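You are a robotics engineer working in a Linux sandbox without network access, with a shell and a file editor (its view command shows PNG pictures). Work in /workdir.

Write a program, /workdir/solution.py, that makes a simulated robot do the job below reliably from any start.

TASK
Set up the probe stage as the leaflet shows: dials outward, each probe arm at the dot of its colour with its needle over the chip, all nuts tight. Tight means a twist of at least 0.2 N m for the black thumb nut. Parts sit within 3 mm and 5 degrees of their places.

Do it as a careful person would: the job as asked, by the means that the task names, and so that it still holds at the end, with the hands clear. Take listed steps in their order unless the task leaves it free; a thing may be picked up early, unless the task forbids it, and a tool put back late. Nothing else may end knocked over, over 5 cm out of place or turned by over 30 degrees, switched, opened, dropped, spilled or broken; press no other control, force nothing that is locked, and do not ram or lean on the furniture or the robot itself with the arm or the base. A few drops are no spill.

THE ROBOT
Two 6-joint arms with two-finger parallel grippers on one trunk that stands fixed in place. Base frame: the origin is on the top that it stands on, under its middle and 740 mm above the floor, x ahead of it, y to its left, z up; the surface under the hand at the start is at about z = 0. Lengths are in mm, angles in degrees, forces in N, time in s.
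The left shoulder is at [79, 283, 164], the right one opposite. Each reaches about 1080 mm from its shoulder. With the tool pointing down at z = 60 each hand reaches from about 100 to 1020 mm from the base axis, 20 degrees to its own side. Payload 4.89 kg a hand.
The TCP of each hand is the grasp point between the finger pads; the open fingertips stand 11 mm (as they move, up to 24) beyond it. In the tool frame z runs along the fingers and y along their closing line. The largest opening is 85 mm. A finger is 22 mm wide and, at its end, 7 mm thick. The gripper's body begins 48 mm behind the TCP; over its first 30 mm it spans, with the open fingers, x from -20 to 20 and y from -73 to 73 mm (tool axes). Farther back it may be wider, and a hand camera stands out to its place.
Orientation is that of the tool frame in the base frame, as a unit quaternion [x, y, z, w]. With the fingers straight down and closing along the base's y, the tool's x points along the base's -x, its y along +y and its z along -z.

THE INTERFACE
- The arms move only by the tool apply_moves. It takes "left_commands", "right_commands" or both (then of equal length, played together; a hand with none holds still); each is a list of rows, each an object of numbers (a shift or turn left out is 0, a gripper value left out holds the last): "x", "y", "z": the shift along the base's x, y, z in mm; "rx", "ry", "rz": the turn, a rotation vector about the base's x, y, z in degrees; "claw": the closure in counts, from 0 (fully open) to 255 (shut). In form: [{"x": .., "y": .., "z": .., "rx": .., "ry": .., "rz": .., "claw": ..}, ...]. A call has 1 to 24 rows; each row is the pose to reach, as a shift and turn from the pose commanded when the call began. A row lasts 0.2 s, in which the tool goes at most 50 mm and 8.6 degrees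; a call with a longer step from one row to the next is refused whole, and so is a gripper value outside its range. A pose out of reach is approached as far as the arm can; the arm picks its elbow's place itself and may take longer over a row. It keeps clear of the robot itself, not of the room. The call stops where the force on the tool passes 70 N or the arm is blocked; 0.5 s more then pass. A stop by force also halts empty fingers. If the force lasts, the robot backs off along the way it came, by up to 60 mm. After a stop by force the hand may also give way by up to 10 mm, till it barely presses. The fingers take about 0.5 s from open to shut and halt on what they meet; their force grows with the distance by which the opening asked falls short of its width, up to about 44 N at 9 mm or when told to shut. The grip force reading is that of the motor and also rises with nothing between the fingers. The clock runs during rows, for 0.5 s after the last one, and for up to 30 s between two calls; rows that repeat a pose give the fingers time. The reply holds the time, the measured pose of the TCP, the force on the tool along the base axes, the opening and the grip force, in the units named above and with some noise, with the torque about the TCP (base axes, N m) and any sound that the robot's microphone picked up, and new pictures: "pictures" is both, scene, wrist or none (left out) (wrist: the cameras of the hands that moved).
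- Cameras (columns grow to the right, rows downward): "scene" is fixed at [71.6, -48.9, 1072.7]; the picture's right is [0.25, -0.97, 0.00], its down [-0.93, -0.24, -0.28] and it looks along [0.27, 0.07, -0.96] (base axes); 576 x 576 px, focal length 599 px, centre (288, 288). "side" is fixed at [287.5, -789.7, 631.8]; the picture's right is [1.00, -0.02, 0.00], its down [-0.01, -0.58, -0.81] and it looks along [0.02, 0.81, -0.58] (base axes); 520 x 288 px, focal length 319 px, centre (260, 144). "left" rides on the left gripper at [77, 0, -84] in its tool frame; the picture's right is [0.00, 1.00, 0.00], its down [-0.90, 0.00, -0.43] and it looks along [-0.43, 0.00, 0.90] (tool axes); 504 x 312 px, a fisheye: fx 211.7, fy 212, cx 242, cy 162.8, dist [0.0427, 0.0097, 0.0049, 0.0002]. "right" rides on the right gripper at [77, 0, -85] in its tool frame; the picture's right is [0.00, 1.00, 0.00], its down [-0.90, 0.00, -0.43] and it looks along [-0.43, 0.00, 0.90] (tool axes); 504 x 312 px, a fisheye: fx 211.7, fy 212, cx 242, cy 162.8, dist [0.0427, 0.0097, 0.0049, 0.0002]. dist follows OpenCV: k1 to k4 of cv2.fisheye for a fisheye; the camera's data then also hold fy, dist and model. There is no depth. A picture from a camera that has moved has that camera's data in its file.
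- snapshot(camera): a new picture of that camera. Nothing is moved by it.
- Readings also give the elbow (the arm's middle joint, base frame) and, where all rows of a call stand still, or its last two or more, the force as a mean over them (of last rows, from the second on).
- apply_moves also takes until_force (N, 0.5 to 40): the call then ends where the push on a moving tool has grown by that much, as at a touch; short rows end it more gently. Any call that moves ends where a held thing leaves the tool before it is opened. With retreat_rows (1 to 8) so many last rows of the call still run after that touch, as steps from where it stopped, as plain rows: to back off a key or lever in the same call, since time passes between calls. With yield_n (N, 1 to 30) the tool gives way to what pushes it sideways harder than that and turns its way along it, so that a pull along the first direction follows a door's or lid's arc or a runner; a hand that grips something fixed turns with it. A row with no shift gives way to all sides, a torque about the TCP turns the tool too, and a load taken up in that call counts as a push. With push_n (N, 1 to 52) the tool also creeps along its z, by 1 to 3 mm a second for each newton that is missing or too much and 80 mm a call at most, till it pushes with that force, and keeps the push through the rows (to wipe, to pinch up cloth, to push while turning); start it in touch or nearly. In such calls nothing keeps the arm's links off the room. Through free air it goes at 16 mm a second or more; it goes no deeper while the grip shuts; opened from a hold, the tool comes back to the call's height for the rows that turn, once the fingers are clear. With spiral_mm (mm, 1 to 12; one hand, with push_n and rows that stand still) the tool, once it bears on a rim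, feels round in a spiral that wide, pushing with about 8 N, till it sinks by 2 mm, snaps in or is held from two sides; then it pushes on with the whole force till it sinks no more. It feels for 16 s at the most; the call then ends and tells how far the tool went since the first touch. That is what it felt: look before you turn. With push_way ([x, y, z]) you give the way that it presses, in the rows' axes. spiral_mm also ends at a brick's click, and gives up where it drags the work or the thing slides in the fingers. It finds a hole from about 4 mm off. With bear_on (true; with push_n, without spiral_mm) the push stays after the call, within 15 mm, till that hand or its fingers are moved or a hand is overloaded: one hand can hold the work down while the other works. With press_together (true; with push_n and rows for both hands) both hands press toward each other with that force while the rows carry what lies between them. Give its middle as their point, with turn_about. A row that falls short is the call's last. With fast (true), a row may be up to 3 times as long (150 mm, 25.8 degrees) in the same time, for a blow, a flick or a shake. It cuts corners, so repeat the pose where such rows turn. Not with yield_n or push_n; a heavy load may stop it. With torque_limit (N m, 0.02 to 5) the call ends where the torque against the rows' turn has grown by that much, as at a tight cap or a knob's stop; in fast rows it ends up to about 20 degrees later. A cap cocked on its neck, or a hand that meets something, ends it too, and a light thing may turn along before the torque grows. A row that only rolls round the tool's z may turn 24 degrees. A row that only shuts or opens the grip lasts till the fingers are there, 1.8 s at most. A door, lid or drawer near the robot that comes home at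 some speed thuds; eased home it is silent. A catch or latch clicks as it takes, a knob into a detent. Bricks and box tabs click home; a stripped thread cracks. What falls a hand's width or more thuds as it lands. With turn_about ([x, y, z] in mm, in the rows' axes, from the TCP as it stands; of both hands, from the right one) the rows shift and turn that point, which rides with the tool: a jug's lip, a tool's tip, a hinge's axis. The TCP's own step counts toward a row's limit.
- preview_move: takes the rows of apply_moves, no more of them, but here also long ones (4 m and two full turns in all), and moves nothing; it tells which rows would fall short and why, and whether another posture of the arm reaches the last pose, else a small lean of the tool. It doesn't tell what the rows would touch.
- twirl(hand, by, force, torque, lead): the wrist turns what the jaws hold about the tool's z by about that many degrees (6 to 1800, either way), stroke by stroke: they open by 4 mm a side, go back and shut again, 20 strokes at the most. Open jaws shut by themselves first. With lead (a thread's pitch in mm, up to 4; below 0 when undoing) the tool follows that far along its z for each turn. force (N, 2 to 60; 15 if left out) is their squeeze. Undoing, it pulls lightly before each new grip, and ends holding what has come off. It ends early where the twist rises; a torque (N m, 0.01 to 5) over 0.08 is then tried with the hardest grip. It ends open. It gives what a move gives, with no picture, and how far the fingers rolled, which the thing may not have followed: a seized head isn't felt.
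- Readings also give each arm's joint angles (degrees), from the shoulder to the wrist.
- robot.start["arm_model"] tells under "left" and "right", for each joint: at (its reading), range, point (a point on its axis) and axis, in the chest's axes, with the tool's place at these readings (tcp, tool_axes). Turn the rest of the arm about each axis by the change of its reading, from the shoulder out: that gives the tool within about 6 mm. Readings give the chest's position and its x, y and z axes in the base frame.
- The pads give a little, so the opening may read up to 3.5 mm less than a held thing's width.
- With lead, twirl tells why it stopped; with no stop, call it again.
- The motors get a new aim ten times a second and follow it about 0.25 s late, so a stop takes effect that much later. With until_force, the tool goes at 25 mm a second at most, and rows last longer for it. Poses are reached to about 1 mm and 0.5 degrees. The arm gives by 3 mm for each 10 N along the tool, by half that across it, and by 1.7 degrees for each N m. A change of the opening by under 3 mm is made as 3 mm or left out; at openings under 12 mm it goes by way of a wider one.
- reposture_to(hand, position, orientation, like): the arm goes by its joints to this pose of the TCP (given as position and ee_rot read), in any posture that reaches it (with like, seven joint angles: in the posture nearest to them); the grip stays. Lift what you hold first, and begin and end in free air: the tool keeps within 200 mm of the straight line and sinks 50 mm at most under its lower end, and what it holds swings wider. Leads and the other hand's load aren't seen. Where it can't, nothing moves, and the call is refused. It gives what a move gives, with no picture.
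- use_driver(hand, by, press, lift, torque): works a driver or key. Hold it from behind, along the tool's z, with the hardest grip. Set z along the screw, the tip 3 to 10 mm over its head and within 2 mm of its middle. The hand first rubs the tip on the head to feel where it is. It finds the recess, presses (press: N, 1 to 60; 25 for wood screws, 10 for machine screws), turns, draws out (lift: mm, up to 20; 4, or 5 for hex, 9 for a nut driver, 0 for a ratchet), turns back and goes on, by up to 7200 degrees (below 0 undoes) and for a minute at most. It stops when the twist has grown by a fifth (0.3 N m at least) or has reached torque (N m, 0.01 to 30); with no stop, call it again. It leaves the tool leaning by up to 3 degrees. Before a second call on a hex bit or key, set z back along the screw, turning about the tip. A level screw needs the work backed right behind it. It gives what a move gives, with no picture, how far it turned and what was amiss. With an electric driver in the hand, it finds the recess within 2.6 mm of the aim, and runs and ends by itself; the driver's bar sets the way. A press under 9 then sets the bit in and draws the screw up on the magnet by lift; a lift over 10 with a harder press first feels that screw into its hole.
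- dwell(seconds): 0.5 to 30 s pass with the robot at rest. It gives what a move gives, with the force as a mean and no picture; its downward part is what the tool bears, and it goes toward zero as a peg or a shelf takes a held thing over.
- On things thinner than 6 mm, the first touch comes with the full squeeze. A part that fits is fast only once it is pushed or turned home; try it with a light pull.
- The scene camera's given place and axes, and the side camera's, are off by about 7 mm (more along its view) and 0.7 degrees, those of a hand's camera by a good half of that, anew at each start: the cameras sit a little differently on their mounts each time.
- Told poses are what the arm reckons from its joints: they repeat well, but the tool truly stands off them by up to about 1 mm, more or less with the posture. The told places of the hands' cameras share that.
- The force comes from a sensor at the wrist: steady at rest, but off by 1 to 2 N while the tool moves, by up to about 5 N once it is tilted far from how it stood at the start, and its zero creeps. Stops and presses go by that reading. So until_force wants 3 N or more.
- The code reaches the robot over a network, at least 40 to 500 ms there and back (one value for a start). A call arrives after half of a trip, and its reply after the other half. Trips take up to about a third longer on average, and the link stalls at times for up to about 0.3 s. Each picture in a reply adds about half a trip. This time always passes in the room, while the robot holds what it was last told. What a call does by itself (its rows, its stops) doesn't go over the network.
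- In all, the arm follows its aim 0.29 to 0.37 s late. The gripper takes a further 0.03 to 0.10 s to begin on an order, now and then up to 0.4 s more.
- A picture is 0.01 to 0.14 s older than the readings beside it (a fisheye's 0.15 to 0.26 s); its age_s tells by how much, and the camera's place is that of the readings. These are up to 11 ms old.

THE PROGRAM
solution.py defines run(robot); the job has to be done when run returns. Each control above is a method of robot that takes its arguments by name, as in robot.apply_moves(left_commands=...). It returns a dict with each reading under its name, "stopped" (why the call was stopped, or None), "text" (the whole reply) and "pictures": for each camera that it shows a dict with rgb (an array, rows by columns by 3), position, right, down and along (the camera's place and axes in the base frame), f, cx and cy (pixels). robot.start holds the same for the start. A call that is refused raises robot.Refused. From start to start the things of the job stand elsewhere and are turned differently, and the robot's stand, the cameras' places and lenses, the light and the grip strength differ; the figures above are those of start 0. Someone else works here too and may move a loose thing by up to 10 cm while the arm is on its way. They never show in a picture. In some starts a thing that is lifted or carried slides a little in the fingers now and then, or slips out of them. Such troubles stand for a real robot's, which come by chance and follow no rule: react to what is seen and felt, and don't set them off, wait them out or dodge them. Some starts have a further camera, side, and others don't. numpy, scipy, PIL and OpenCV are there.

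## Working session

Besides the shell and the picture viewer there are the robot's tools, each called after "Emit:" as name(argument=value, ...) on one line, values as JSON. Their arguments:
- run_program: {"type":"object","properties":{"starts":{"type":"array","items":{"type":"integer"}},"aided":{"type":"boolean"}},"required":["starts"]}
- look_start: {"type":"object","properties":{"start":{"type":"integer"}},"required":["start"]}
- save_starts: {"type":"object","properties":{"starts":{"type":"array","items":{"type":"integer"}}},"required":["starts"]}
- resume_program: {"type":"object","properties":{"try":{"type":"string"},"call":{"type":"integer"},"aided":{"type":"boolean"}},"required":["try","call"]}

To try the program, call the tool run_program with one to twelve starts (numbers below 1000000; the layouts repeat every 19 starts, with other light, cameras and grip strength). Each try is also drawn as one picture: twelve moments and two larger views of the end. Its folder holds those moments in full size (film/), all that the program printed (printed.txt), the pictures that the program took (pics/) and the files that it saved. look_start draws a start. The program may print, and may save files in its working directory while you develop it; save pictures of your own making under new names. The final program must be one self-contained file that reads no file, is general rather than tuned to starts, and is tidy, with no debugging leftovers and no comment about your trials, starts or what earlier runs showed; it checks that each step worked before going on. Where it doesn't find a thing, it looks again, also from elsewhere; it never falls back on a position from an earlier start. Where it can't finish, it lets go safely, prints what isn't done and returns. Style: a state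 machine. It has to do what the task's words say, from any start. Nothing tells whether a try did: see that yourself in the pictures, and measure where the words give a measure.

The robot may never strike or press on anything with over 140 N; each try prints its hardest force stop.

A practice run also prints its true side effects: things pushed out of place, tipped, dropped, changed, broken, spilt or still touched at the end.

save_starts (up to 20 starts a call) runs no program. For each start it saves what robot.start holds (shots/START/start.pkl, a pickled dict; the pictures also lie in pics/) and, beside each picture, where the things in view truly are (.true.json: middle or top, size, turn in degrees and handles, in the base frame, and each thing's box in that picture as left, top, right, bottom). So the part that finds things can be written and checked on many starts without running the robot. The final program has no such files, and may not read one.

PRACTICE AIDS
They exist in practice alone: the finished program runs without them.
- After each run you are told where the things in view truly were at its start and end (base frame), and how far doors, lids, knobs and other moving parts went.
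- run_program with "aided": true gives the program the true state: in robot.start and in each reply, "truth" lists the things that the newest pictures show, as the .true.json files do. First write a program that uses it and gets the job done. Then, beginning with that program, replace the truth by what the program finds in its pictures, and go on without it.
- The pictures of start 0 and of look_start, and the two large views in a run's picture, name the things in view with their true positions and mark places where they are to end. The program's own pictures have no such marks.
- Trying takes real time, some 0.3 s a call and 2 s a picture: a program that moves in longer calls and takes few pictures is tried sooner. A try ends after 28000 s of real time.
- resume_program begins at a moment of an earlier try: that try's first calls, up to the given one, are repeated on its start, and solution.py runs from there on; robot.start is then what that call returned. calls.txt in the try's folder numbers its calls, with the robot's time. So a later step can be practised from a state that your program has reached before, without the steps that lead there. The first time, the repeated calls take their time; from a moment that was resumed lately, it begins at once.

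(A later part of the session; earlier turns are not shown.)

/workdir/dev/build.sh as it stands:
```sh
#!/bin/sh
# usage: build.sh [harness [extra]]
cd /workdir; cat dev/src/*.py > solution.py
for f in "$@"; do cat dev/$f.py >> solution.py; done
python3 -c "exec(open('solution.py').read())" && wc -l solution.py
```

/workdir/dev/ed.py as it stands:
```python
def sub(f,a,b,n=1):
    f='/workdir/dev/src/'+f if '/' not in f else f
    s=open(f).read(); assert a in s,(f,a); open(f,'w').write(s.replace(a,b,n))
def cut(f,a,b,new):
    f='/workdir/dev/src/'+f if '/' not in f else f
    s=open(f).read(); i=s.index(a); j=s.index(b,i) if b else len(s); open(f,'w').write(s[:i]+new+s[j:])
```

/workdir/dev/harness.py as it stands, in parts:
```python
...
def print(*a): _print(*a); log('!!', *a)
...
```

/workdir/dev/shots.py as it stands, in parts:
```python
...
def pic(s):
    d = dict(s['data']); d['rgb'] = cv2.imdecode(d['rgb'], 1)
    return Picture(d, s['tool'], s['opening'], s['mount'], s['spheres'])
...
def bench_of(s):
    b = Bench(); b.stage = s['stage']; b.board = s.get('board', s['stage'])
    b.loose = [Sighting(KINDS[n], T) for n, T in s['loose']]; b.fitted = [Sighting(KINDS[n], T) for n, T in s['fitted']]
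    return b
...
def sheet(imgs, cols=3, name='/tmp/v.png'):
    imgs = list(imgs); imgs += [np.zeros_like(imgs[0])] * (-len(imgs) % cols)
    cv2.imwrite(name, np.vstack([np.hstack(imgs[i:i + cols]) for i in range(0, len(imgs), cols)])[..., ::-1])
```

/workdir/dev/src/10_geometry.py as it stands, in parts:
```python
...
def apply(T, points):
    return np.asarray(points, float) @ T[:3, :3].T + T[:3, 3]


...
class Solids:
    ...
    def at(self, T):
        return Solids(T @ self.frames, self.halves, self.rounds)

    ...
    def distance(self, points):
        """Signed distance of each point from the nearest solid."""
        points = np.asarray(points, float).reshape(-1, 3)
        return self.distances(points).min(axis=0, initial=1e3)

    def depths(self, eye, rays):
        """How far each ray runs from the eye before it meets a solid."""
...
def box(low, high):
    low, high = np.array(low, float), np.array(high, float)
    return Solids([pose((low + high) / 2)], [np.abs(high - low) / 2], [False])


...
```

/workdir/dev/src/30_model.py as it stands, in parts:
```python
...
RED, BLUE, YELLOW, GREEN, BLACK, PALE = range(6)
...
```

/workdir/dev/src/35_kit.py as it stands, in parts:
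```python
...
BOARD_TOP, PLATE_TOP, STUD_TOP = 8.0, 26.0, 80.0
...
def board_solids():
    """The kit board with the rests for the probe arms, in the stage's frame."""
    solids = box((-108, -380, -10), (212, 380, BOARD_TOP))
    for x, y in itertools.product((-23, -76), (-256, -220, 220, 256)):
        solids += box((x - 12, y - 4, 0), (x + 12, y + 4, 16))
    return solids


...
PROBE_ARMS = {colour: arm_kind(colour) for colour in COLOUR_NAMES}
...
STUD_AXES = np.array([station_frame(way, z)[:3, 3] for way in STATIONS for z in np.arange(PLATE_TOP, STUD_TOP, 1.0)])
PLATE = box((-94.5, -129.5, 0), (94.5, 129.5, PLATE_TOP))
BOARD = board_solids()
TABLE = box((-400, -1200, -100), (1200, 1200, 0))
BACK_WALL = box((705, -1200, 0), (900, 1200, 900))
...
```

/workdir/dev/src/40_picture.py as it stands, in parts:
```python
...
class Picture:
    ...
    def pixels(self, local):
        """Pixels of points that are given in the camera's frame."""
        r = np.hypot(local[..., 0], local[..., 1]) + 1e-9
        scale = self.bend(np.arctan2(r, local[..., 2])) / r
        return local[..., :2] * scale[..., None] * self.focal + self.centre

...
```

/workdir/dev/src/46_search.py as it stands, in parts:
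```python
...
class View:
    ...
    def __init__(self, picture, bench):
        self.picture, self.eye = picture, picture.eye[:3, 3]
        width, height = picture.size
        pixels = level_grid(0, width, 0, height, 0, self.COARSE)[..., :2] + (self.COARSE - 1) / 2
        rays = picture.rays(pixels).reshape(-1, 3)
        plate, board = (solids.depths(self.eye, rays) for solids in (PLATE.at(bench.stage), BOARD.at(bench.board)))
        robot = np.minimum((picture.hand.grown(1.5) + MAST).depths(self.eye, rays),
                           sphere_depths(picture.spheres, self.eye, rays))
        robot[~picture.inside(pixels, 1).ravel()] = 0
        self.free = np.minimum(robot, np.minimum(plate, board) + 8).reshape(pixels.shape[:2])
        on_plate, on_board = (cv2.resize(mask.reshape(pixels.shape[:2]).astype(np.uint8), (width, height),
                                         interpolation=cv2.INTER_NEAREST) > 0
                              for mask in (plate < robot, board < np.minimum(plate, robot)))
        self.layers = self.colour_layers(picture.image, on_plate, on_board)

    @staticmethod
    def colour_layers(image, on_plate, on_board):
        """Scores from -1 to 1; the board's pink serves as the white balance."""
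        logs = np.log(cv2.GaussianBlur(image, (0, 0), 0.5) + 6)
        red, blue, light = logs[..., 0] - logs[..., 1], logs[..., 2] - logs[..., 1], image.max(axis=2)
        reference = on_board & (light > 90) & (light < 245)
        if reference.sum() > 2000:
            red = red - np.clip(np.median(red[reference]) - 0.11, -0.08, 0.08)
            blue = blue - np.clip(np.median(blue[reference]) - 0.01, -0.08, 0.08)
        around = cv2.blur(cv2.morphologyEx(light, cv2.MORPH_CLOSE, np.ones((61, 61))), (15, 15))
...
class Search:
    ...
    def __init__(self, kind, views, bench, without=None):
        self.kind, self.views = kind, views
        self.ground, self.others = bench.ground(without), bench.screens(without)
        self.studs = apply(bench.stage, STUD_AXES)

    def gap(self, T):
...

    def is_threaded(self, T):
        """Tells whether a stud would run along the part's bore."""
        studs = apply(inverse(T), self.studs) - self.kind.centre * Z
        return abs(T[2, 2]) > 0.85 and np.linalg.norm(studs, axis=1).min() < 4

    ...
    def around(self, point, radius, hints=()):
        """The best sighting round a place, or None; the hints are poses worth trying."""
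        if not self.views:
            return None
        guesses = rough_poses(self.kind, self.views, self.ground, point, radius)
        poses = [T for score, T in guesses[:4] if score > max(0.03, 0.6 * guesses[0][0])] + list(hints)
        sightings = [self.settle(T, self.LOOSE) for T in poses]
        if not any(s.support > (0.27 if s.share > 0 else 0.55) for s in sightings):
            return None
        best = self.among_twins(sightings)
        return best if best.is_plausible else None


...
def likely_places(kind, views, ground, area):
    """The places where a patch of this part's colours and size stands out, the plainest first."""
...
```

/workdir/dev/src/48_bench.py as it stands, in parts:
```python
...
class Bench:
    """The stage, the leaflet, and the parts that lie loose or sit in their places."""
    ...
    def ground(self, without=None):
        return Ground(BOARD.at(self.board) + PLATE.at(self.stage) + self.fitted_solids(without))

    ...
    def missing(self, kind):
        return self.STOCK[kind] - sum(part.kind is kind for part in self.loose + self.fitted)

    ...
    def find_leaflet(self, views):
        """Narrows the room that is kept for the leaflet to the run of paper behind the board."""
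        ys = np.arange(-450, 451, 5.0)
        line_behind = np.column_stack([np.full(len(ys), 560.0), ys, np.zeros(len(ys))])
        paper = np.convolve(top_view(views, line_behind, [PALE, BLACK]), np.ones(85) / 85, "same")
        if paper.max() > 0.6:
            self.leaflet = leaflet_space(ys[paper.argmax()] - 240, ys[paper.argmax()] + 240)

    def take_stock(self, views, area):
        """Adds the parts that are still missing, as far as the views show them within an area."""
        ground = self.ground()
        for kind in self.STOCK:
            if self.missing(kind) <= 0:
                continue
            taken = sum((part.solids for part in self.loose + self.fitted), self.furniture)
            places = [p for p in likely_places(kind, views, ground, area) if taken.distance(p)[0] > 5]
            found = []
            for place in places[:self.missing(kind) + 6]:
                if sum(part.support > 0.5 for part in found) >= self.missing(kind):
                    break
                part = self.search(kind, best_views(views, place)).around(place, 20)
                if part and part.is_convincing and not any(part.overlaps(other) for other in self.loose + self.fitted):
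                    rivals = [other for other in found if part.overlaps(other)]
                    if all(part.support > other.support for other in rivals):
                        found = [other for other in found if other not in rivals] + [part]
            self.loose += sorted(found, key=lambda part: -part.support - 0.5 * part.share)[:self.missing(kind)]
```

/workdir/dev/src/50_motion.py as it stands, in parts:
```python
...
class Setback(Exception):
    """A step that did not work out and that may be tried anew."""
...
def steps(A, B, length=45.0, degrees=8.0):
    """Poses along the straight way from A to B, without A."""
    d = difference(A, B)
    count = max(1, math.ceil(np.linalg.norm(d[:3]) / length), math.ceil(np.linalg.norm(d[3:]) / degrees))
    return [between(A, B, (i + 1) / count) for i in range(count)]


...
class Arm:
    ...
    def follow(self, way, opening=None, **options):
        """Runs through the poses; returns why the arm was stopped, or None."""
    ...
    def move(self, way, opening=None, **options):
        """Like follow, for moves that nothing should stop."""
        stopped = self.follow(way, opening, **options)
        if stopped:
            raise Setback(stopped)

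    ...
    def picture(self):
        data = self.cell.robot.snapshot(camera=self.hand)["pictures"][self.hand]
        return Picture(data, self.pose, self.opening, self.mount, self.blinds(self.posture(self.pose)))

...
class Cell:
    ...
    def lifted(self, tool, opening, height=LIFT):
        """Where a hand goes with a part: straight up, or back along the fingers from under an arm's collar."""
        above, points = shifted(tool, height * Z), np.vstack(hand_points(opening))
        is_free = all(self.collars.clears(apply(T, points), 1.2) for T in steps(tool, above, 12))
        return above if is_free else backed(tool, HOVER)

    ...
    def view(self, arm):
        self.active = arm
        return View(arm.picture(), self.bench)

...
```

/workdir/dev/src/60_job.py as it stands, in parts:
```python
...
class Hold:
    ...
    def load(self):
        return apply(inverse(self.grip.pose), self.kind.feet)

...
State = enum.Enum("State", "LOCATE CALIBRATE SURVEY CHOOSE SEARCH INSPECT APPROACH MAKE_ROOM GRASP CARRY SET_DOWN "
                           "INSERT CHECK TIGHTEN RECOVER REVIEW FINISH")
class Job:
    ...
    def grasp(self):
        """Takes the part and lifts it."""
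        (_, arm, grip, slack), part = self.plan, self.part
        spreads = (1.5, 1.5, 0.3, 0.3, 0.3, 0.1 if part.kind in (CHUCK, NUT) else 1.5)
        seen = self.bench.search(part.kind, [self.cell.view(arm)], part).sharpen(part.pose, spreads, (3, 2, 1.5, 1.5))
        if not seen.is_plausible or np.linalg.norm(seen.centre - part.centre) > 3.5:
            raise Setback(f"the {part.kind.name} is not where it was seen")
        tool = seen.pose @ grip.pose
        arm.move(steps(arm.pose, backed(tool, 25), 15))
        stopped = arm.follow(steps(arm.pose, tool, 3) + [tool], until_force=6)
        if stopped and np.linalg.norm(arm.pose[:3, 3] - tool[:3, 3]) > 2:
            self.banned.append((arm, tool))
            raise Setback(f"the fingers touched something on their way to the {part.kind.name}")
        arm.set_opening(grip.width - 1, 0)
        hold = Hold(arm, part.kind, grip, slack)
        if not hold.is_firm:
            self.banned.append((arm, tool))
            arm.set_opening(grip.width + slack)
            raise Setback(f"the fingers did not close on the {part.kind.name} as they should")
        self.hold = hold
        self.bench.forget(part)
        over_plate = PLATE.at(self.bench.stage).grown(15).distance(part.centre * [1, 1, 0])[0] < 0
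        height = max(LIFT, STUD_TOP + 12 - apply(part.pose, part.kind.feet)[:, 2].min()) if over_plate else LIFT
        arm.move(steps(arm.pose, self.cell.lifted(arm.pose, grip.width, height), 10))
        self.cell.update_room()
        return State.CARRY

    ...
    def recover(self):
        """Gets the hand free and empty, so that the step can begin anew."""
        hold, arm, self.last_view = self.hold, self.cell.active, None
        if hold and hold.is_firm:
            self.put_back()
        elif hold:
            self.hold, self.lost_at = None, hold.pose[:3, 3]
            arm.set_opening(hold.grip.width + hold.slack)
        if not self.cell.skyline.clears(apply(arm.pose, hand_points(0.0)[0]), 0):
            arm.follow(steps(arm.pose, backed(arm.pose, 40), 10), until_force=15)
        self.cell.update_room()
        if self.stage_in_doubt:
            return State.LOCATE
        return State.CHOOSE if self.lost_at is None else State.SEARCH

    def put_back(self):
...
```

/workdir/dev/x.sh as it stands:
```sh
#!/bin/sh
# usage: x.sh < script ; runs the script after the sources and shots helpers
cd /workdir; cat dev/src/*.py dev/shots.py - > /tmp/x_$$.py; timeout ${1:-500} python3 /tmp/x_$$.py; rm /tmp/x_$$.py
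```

```bash
cd /workdir; rm -rf dev/src_bak5; cp -r dev/src dev/src_bak5; cat > /tmp/e.py <<'EOF'
exec(open('/workdir/dev/ed.py').read())
sub('35_kit.py', "BOARD = board_solids()\n", "LABEL = box((-91, -27, 0), (-75, 27, PLATE_TOP + 0.2))\nBOARD = board_solids()\n")
sub('46_search.py', """        plate, board = (solids.depths(self.eye, rays) for solids in (PLATE.at(bench.stage), BOARD.at(bench.board)))
""", """        plate, label, board = (solids.depths(self.eye, rays)
                               for solids in (PLATE.at(bench.stage), LABEL.at(bench.stage), BOARD.at(bench.board)))
""")
cut('46_search.py', "        on_plate, on_board = (cv2.resize", "    @staticmethod\n    def colour_layers", """        on_plate, on_label, on_board = (
            cv2.resize(mask.reshape(pixels.shape[:2]).astype(np.uint8), (width, height),
                       interpolation=cv2.INTER_NEAREST) > 0
            for mask in (plate < robot, label < plate, board < np.minimum(plate, robot)))
        self.layers = self.colour_layers(picture.image, on_plate, on_board)
        self.layers[on_label, YELLOW] = np.minimum(self.layers[on_label, YELLOW], 0)

""")
sub('46_search.py', """        self.studs = apply(bench.stage, STUD_AXES)
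""", """        self.plate, self.studs = PLATE.at(bench.stage), apply(bench.stage, STUD_AXES)
""")
sub('46_search.py', """    def is_threaded(self, T):""", """    def is_sunk(self, sighting):
        \"\"\"Tells whether the part would lie inside the plate, where it can only be a mark on it.\"\"\"
        return self.plate.distance(sighting.centre)[0] < 1.5

    def is_threaded(self, T):""")
sub('46_search.py', """        return best if best.is_plausible else None""", """        return best if best.is_plausible and not self.is_sunk(best) else None""")
sub('60_job.py', """        arm.move(steps(arm.pose, self.cell.lifted(arm.pose, grip.width, height), 10))
""", """        if arm.follow(steps(arm.pose, self.cell.lifted(arm.pose, grip.width, height), 10)):
            self.banned.append((arm, tool))
            raise Setback(f"the hand has no room to lift the {part.kind.name}")
""")
sub('60_job.py', """        return State.CHOOSE if self.lost_at is None else State.SEARCH
""", """        if self.lost_at is not None:
            return State.SEARCH
        return State.SURVEY if self.setbacks > 4 * (self.surveys + 1) else State.CHOOSE
""")
sub('60_job.py', '''"""Gets the hand free and empty, so that the step can begin anew."""''', '''"""Gets the hand free and empty, so that the step can begin anew; after many setbacks, with a fresh look."""''')
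EOF
python3 /tmp/e.py; cat dev/src/30_model.py | sed -n 1,40p; grep -n "def depths" -A22 dev/src/10_geometry.py
sh dev/x.sh 400 <<'EOF'
S=load('022_start3815')
for ids in ([92,93],[97,98]):
    b=bench_of(S[ids[-1]]); views=[view(S[i]) for i in ids]
    print([ (k.name,b.missing(k)) for k in Bench.STOCK if b.missing(k)])
    print(likely_places(PROBE_ARMS[YELLOW],views,b.ground(),(-130,300,-440,0)))
    n=len(b.loose); b.take_stock(views,(-130,300,-440,0))
    for p in b.loose[n:]: print(ids,p.kind.name,p.centre,p.support,p.share,p.lead)
print([t for t in S[93]['truth'] if 'yellow' in t['name']])
sheet([np.clip(pic(S[i]).image,0,255).astype(np.uint8) for i in (92,93)]+[np.repeat(((view(S[i]).layers[...,YELLOW].astype(float)+1)*127).astype(np.uint8)[...,None],3,2) for i in (92,93)],2)
EOF
```

```text
# --------------------------------------------------------------------------------------
# Shape models: solids with their colours, and edges
# --------------------------------------------------------------------------------------

RED, BLUE, YELLOW, GREEN, BLACK, PALE = range(6)
COLOUR_NAMES = {RED: "red", BLUE: "blue", YELLOW: "yellow", GREEN: "green"}


def line(a, b, darker=(0, 0, 0), piece=4.0):
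    """Edge pieces as rows of point, half tangent, the way to the darker side if known, and weight."""
    a, b = np.array(a, float), np.array(b, float)
    n = max(1, round(np.linalg.norm(b - a) / piece))
    points = a + (np.arange(n)[:, None] + 0.5) / n * (b - a)
    return np.hstack([points, np.tile((b - a) / (2 * n), (n, 1)), np.tile(darker, (n, 1)), np.ones((n, 1))])


def loop(corners, dark=0, piece=4.0):
    """A polygon's edges; dark is 1 where it is darker inside and -1 where it is brighter."""
    corners = np.array(corners, float)
    return np.vstack([line(a, b, dark * unit(corners.mean(axis=0) - (a + b) / 2), piece)
                      for a, b in zip(corners, np.roll(corners, -1, axis=0))])


def rectangle(x0, x1, y0, y1, z):
    return [(x0, y0, z), (x1, y0, z), (x1, y1, z), (x0, y1, z)]


def circle(centre, radius, count, axis=Z):
    turns = np.arange(count) * 2 * np.pi / count
    return centre + radius * np.column_stack([np.cos(turns), np.sin(turns)]) @ frame_along(axis)[:, :2].T


def ring(centre, radius, dark=0, axis=Z, weight=1.0):
    count = int(np.clip(radius * 1.6, 12, 40))
    out = circle(np.zeros(3), 1.0, count, axis)
    return np.hstack([centre + radius * out, np.cross(axis, out) * np.pi * radius / count, -dark * out,
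                      np.full((count, 1), weight)])


def moved_edges(edges, T):
136:    def depths(self, eye, rays):
137-        """How far each ray runs from the eye before it meets a solid."""
138-        start, way = self.local(eye[None]), rays @ self.frames[:, :3, :3] + 1e-9
139-        near, far = (-self.halves[:, None] - start) / way, (self.halves[:, None] - start) / way
140-        enter, leave = np.minimum(near, far), np.maximum(near, far)
141-        r = self.rounds
142-        a = (way[r, :, :2] ** 2).sum(axis=2)
143-        b = (way[r, :, :2] * start[r, :, :2]).sum(axis=2)
144-        c = (start[r, :, :2] ** 2).sum(axis=2) - self.halves[r, :1] ** 2
145-        root = np.sqrt(np.maximum(b * b - a * c, 0))
146-        enter[r, :, :2], leave[r, :, :2] = ((-b - root) / a)[..., None], ((-b + root) / a)[..., None]
147-        enter = np.maximum(enter.max(axis=2), 0)
148-        return np.where(enter < leave.min(axis=2), enter, np.inf).min(axis=0, initial=np.inf)
149-
150-    def hide(self, points, eye):
151-        """Tells for each point whether a solid stands between it and the eye."""
152-        return self.depths(eye, unit(points - eye)) < np.linalg.norm(points - eye, axis=1)
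153-
154-    def surface(self, spacing):
155-        """Points all over the surfaces, edges included."""
156-        clouds = []
157-        for T, half, is_round in zip(self.frames, self.halves, self.rounds):
158-            ticks = [np.linspace(-1, 1, int(2 * h / spacing) + 2) for h in half]
[('yellow probe arm', 1)]
[[  77. -275.   11.]
 [  53. -257.   11.]
 [ 239. -158.   79.]
 [ 245. -125.   37.]
 [ 272. -134.   53.]
 [ 185. -134.   37.]
 [ 185. -101.   37.]
 [ 299. -122.   37.]
 [ 272.  -80.   37.]]
[92, 93] yellow probe arm [  65.26 -265.89    6.61] 0.8498102315750645 0.6194579528492785 22.49670555798417
[('yellow probe arm', 1)]
[[  77. -272.   11.]
 [ 206.   -2.   37.]
 [  53. -251.   11.]
 [ 263. -173.   37.]
 [ 245. -113.   37.]
 [ 254.  -89.   37.]
 [ 293.  -95.   53.]
 [ 188. -119.   37.]
 [ 188.  -89.   37.]
 [ 293. -173.   37.]]
[97, 98] yellow probe arm [  63.91 -264.49    7.26] 0.6833360470681221 0.2294302265425364 37.767908750049
[{'name': 'yellow probe arm', 'centre': [45.0, -252.0, 6.0], 'size': [98.0, 12.0, 15.0], 'yaw': -35.0, 'tilt': 1, 'foot_top_z': [-3.0, 14.0]}]
```

View /tmp/v.png

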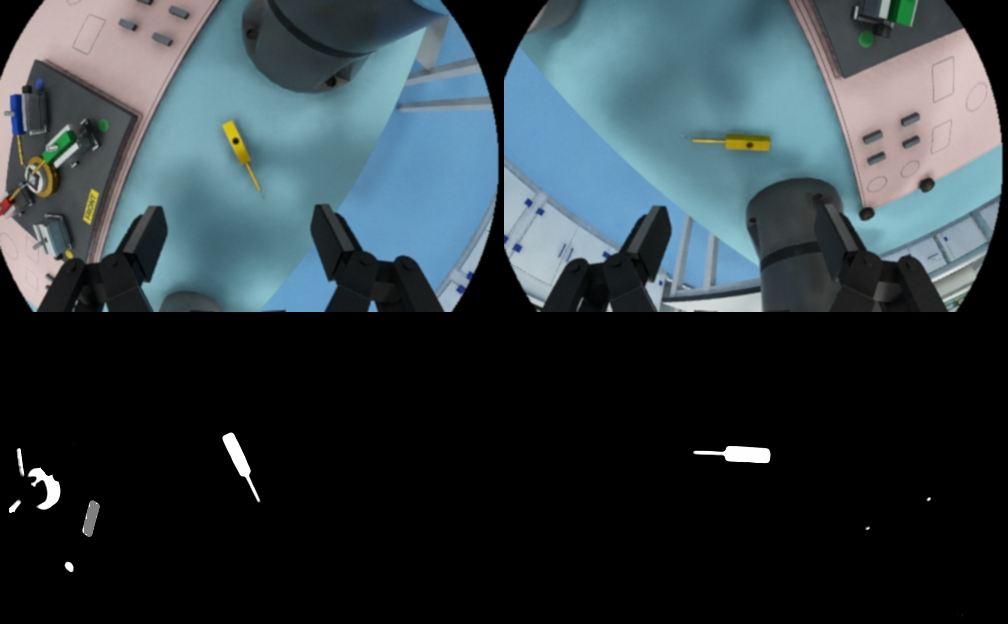

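```bash
cd /workdir; cat dev/all20.sh; nproc; timeout 560 sh dev/all20.sh 0 3 6 11 2>&1 | tail -20 | cut -c1-200
```

```text
#!/bin/sh
cd /workdir; for k in ${@:-0 1 2 3 4 5 6 7 8 9 10 11 12 13 14 15 16 17 18}; do echo $k; done | OMP_NUM_THREADS=1 OPENBLAS_NUM_THREADS=1 xargs -P2 -I{} sh -c 'timeout 200 python3 dev/t20.py {} > /tmp/o{}.txt 2>&1; echo "{}: $(grep -v "^The probe\|calls" /tmp/o{}.txt | sort | uniq -c | tr -s " " | cut -c1-90 | tr "\n" ";") previews refused $(grep -c refused /tmp/mock{}.txt)"'
2
3:  1 sim 787 s, real 18 s, 143 pictures; previews refused 2
0:  1 sim 880 s, real 22 s, 158 pictures; previews refused 2
6:  1 sim 861 s, real 20 s, 153 pictures; previews refused 0
11:  1 sim 859 s, real 22 s, 158 pictures; previews refused 0
```

```bash
cd /workdir; cat > /tmp/e.py <<'EOF'
exec(open('/workdir/dev/ed.py').read())
sub('48_bench.py', "if sum(part.support > 0.5 for part in found) >= self.missing(kind):", "if sum(part.support > 0.5 and part.share > 0.3 for part in found) >= self.missing(kind):")
EOF
python3 /tmp/e.py; sh dev/build.sh; awk 'length>120' solution.py | wc -l; python3 -m pyflakes solution.py 2>/dev/null | head; grep -n -i "truth\|pickle\|open(" solution.py | head
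sh dev/x.sh 500 <<'EOF'
import time
for run in ('022_start3802','022_start3807','022_start3815','022_start3818','022_start5715','022_start3806'):
    S=load(run); ids=[]
    for i,s in enumerate(S):
        if s['tag']=='SURVEY': ids.append(i)
        elif ids: break
    b=bench_of(S[ids[-1]]); b.loose=[]; views=[view(S[i]) for i in ids]; t=time.process_time()
    y0=b.board[1,3]; b.find_leaflet(views); b.take_stock(views,(-100,540,y0-520,y0+520))
    old=bench_of(S[ids[-1]+1]).loose
    print(run,len(b.loose),'cpu %.0f'%(time.process_time()-t),'max diff %.1f'%max(min(np.linalg.norm(p.centre-o.centre) for o in old if o.kind is p.kind) for p in b.loose), 'min sup %.2f share %.2f'%(min(p.support for p in b.loose),min(p.share for p in b.loose)))
EOF
```

```text
2512 solution.py
0
022_start3802 14 cpu 13 max diff 0.0 min sup 0.58 share 0.38
022_start3807 14 cpu 16 max diff 0.0 min sup 0.46 share 0.19
022_start3815 13 cpu 15 max diff 0.0 min sup 0.52 share 0.20
022_start3818 14 cpu 16 max diff 0.2 min sup 0.53 share 0.21
022_start5715 14 cpu 14 max diff 0.8 min sup 0.55 share 0.22
022_start3806 14 cpu 12 max diff 0.0 min sup 0.55 share 0.33
```

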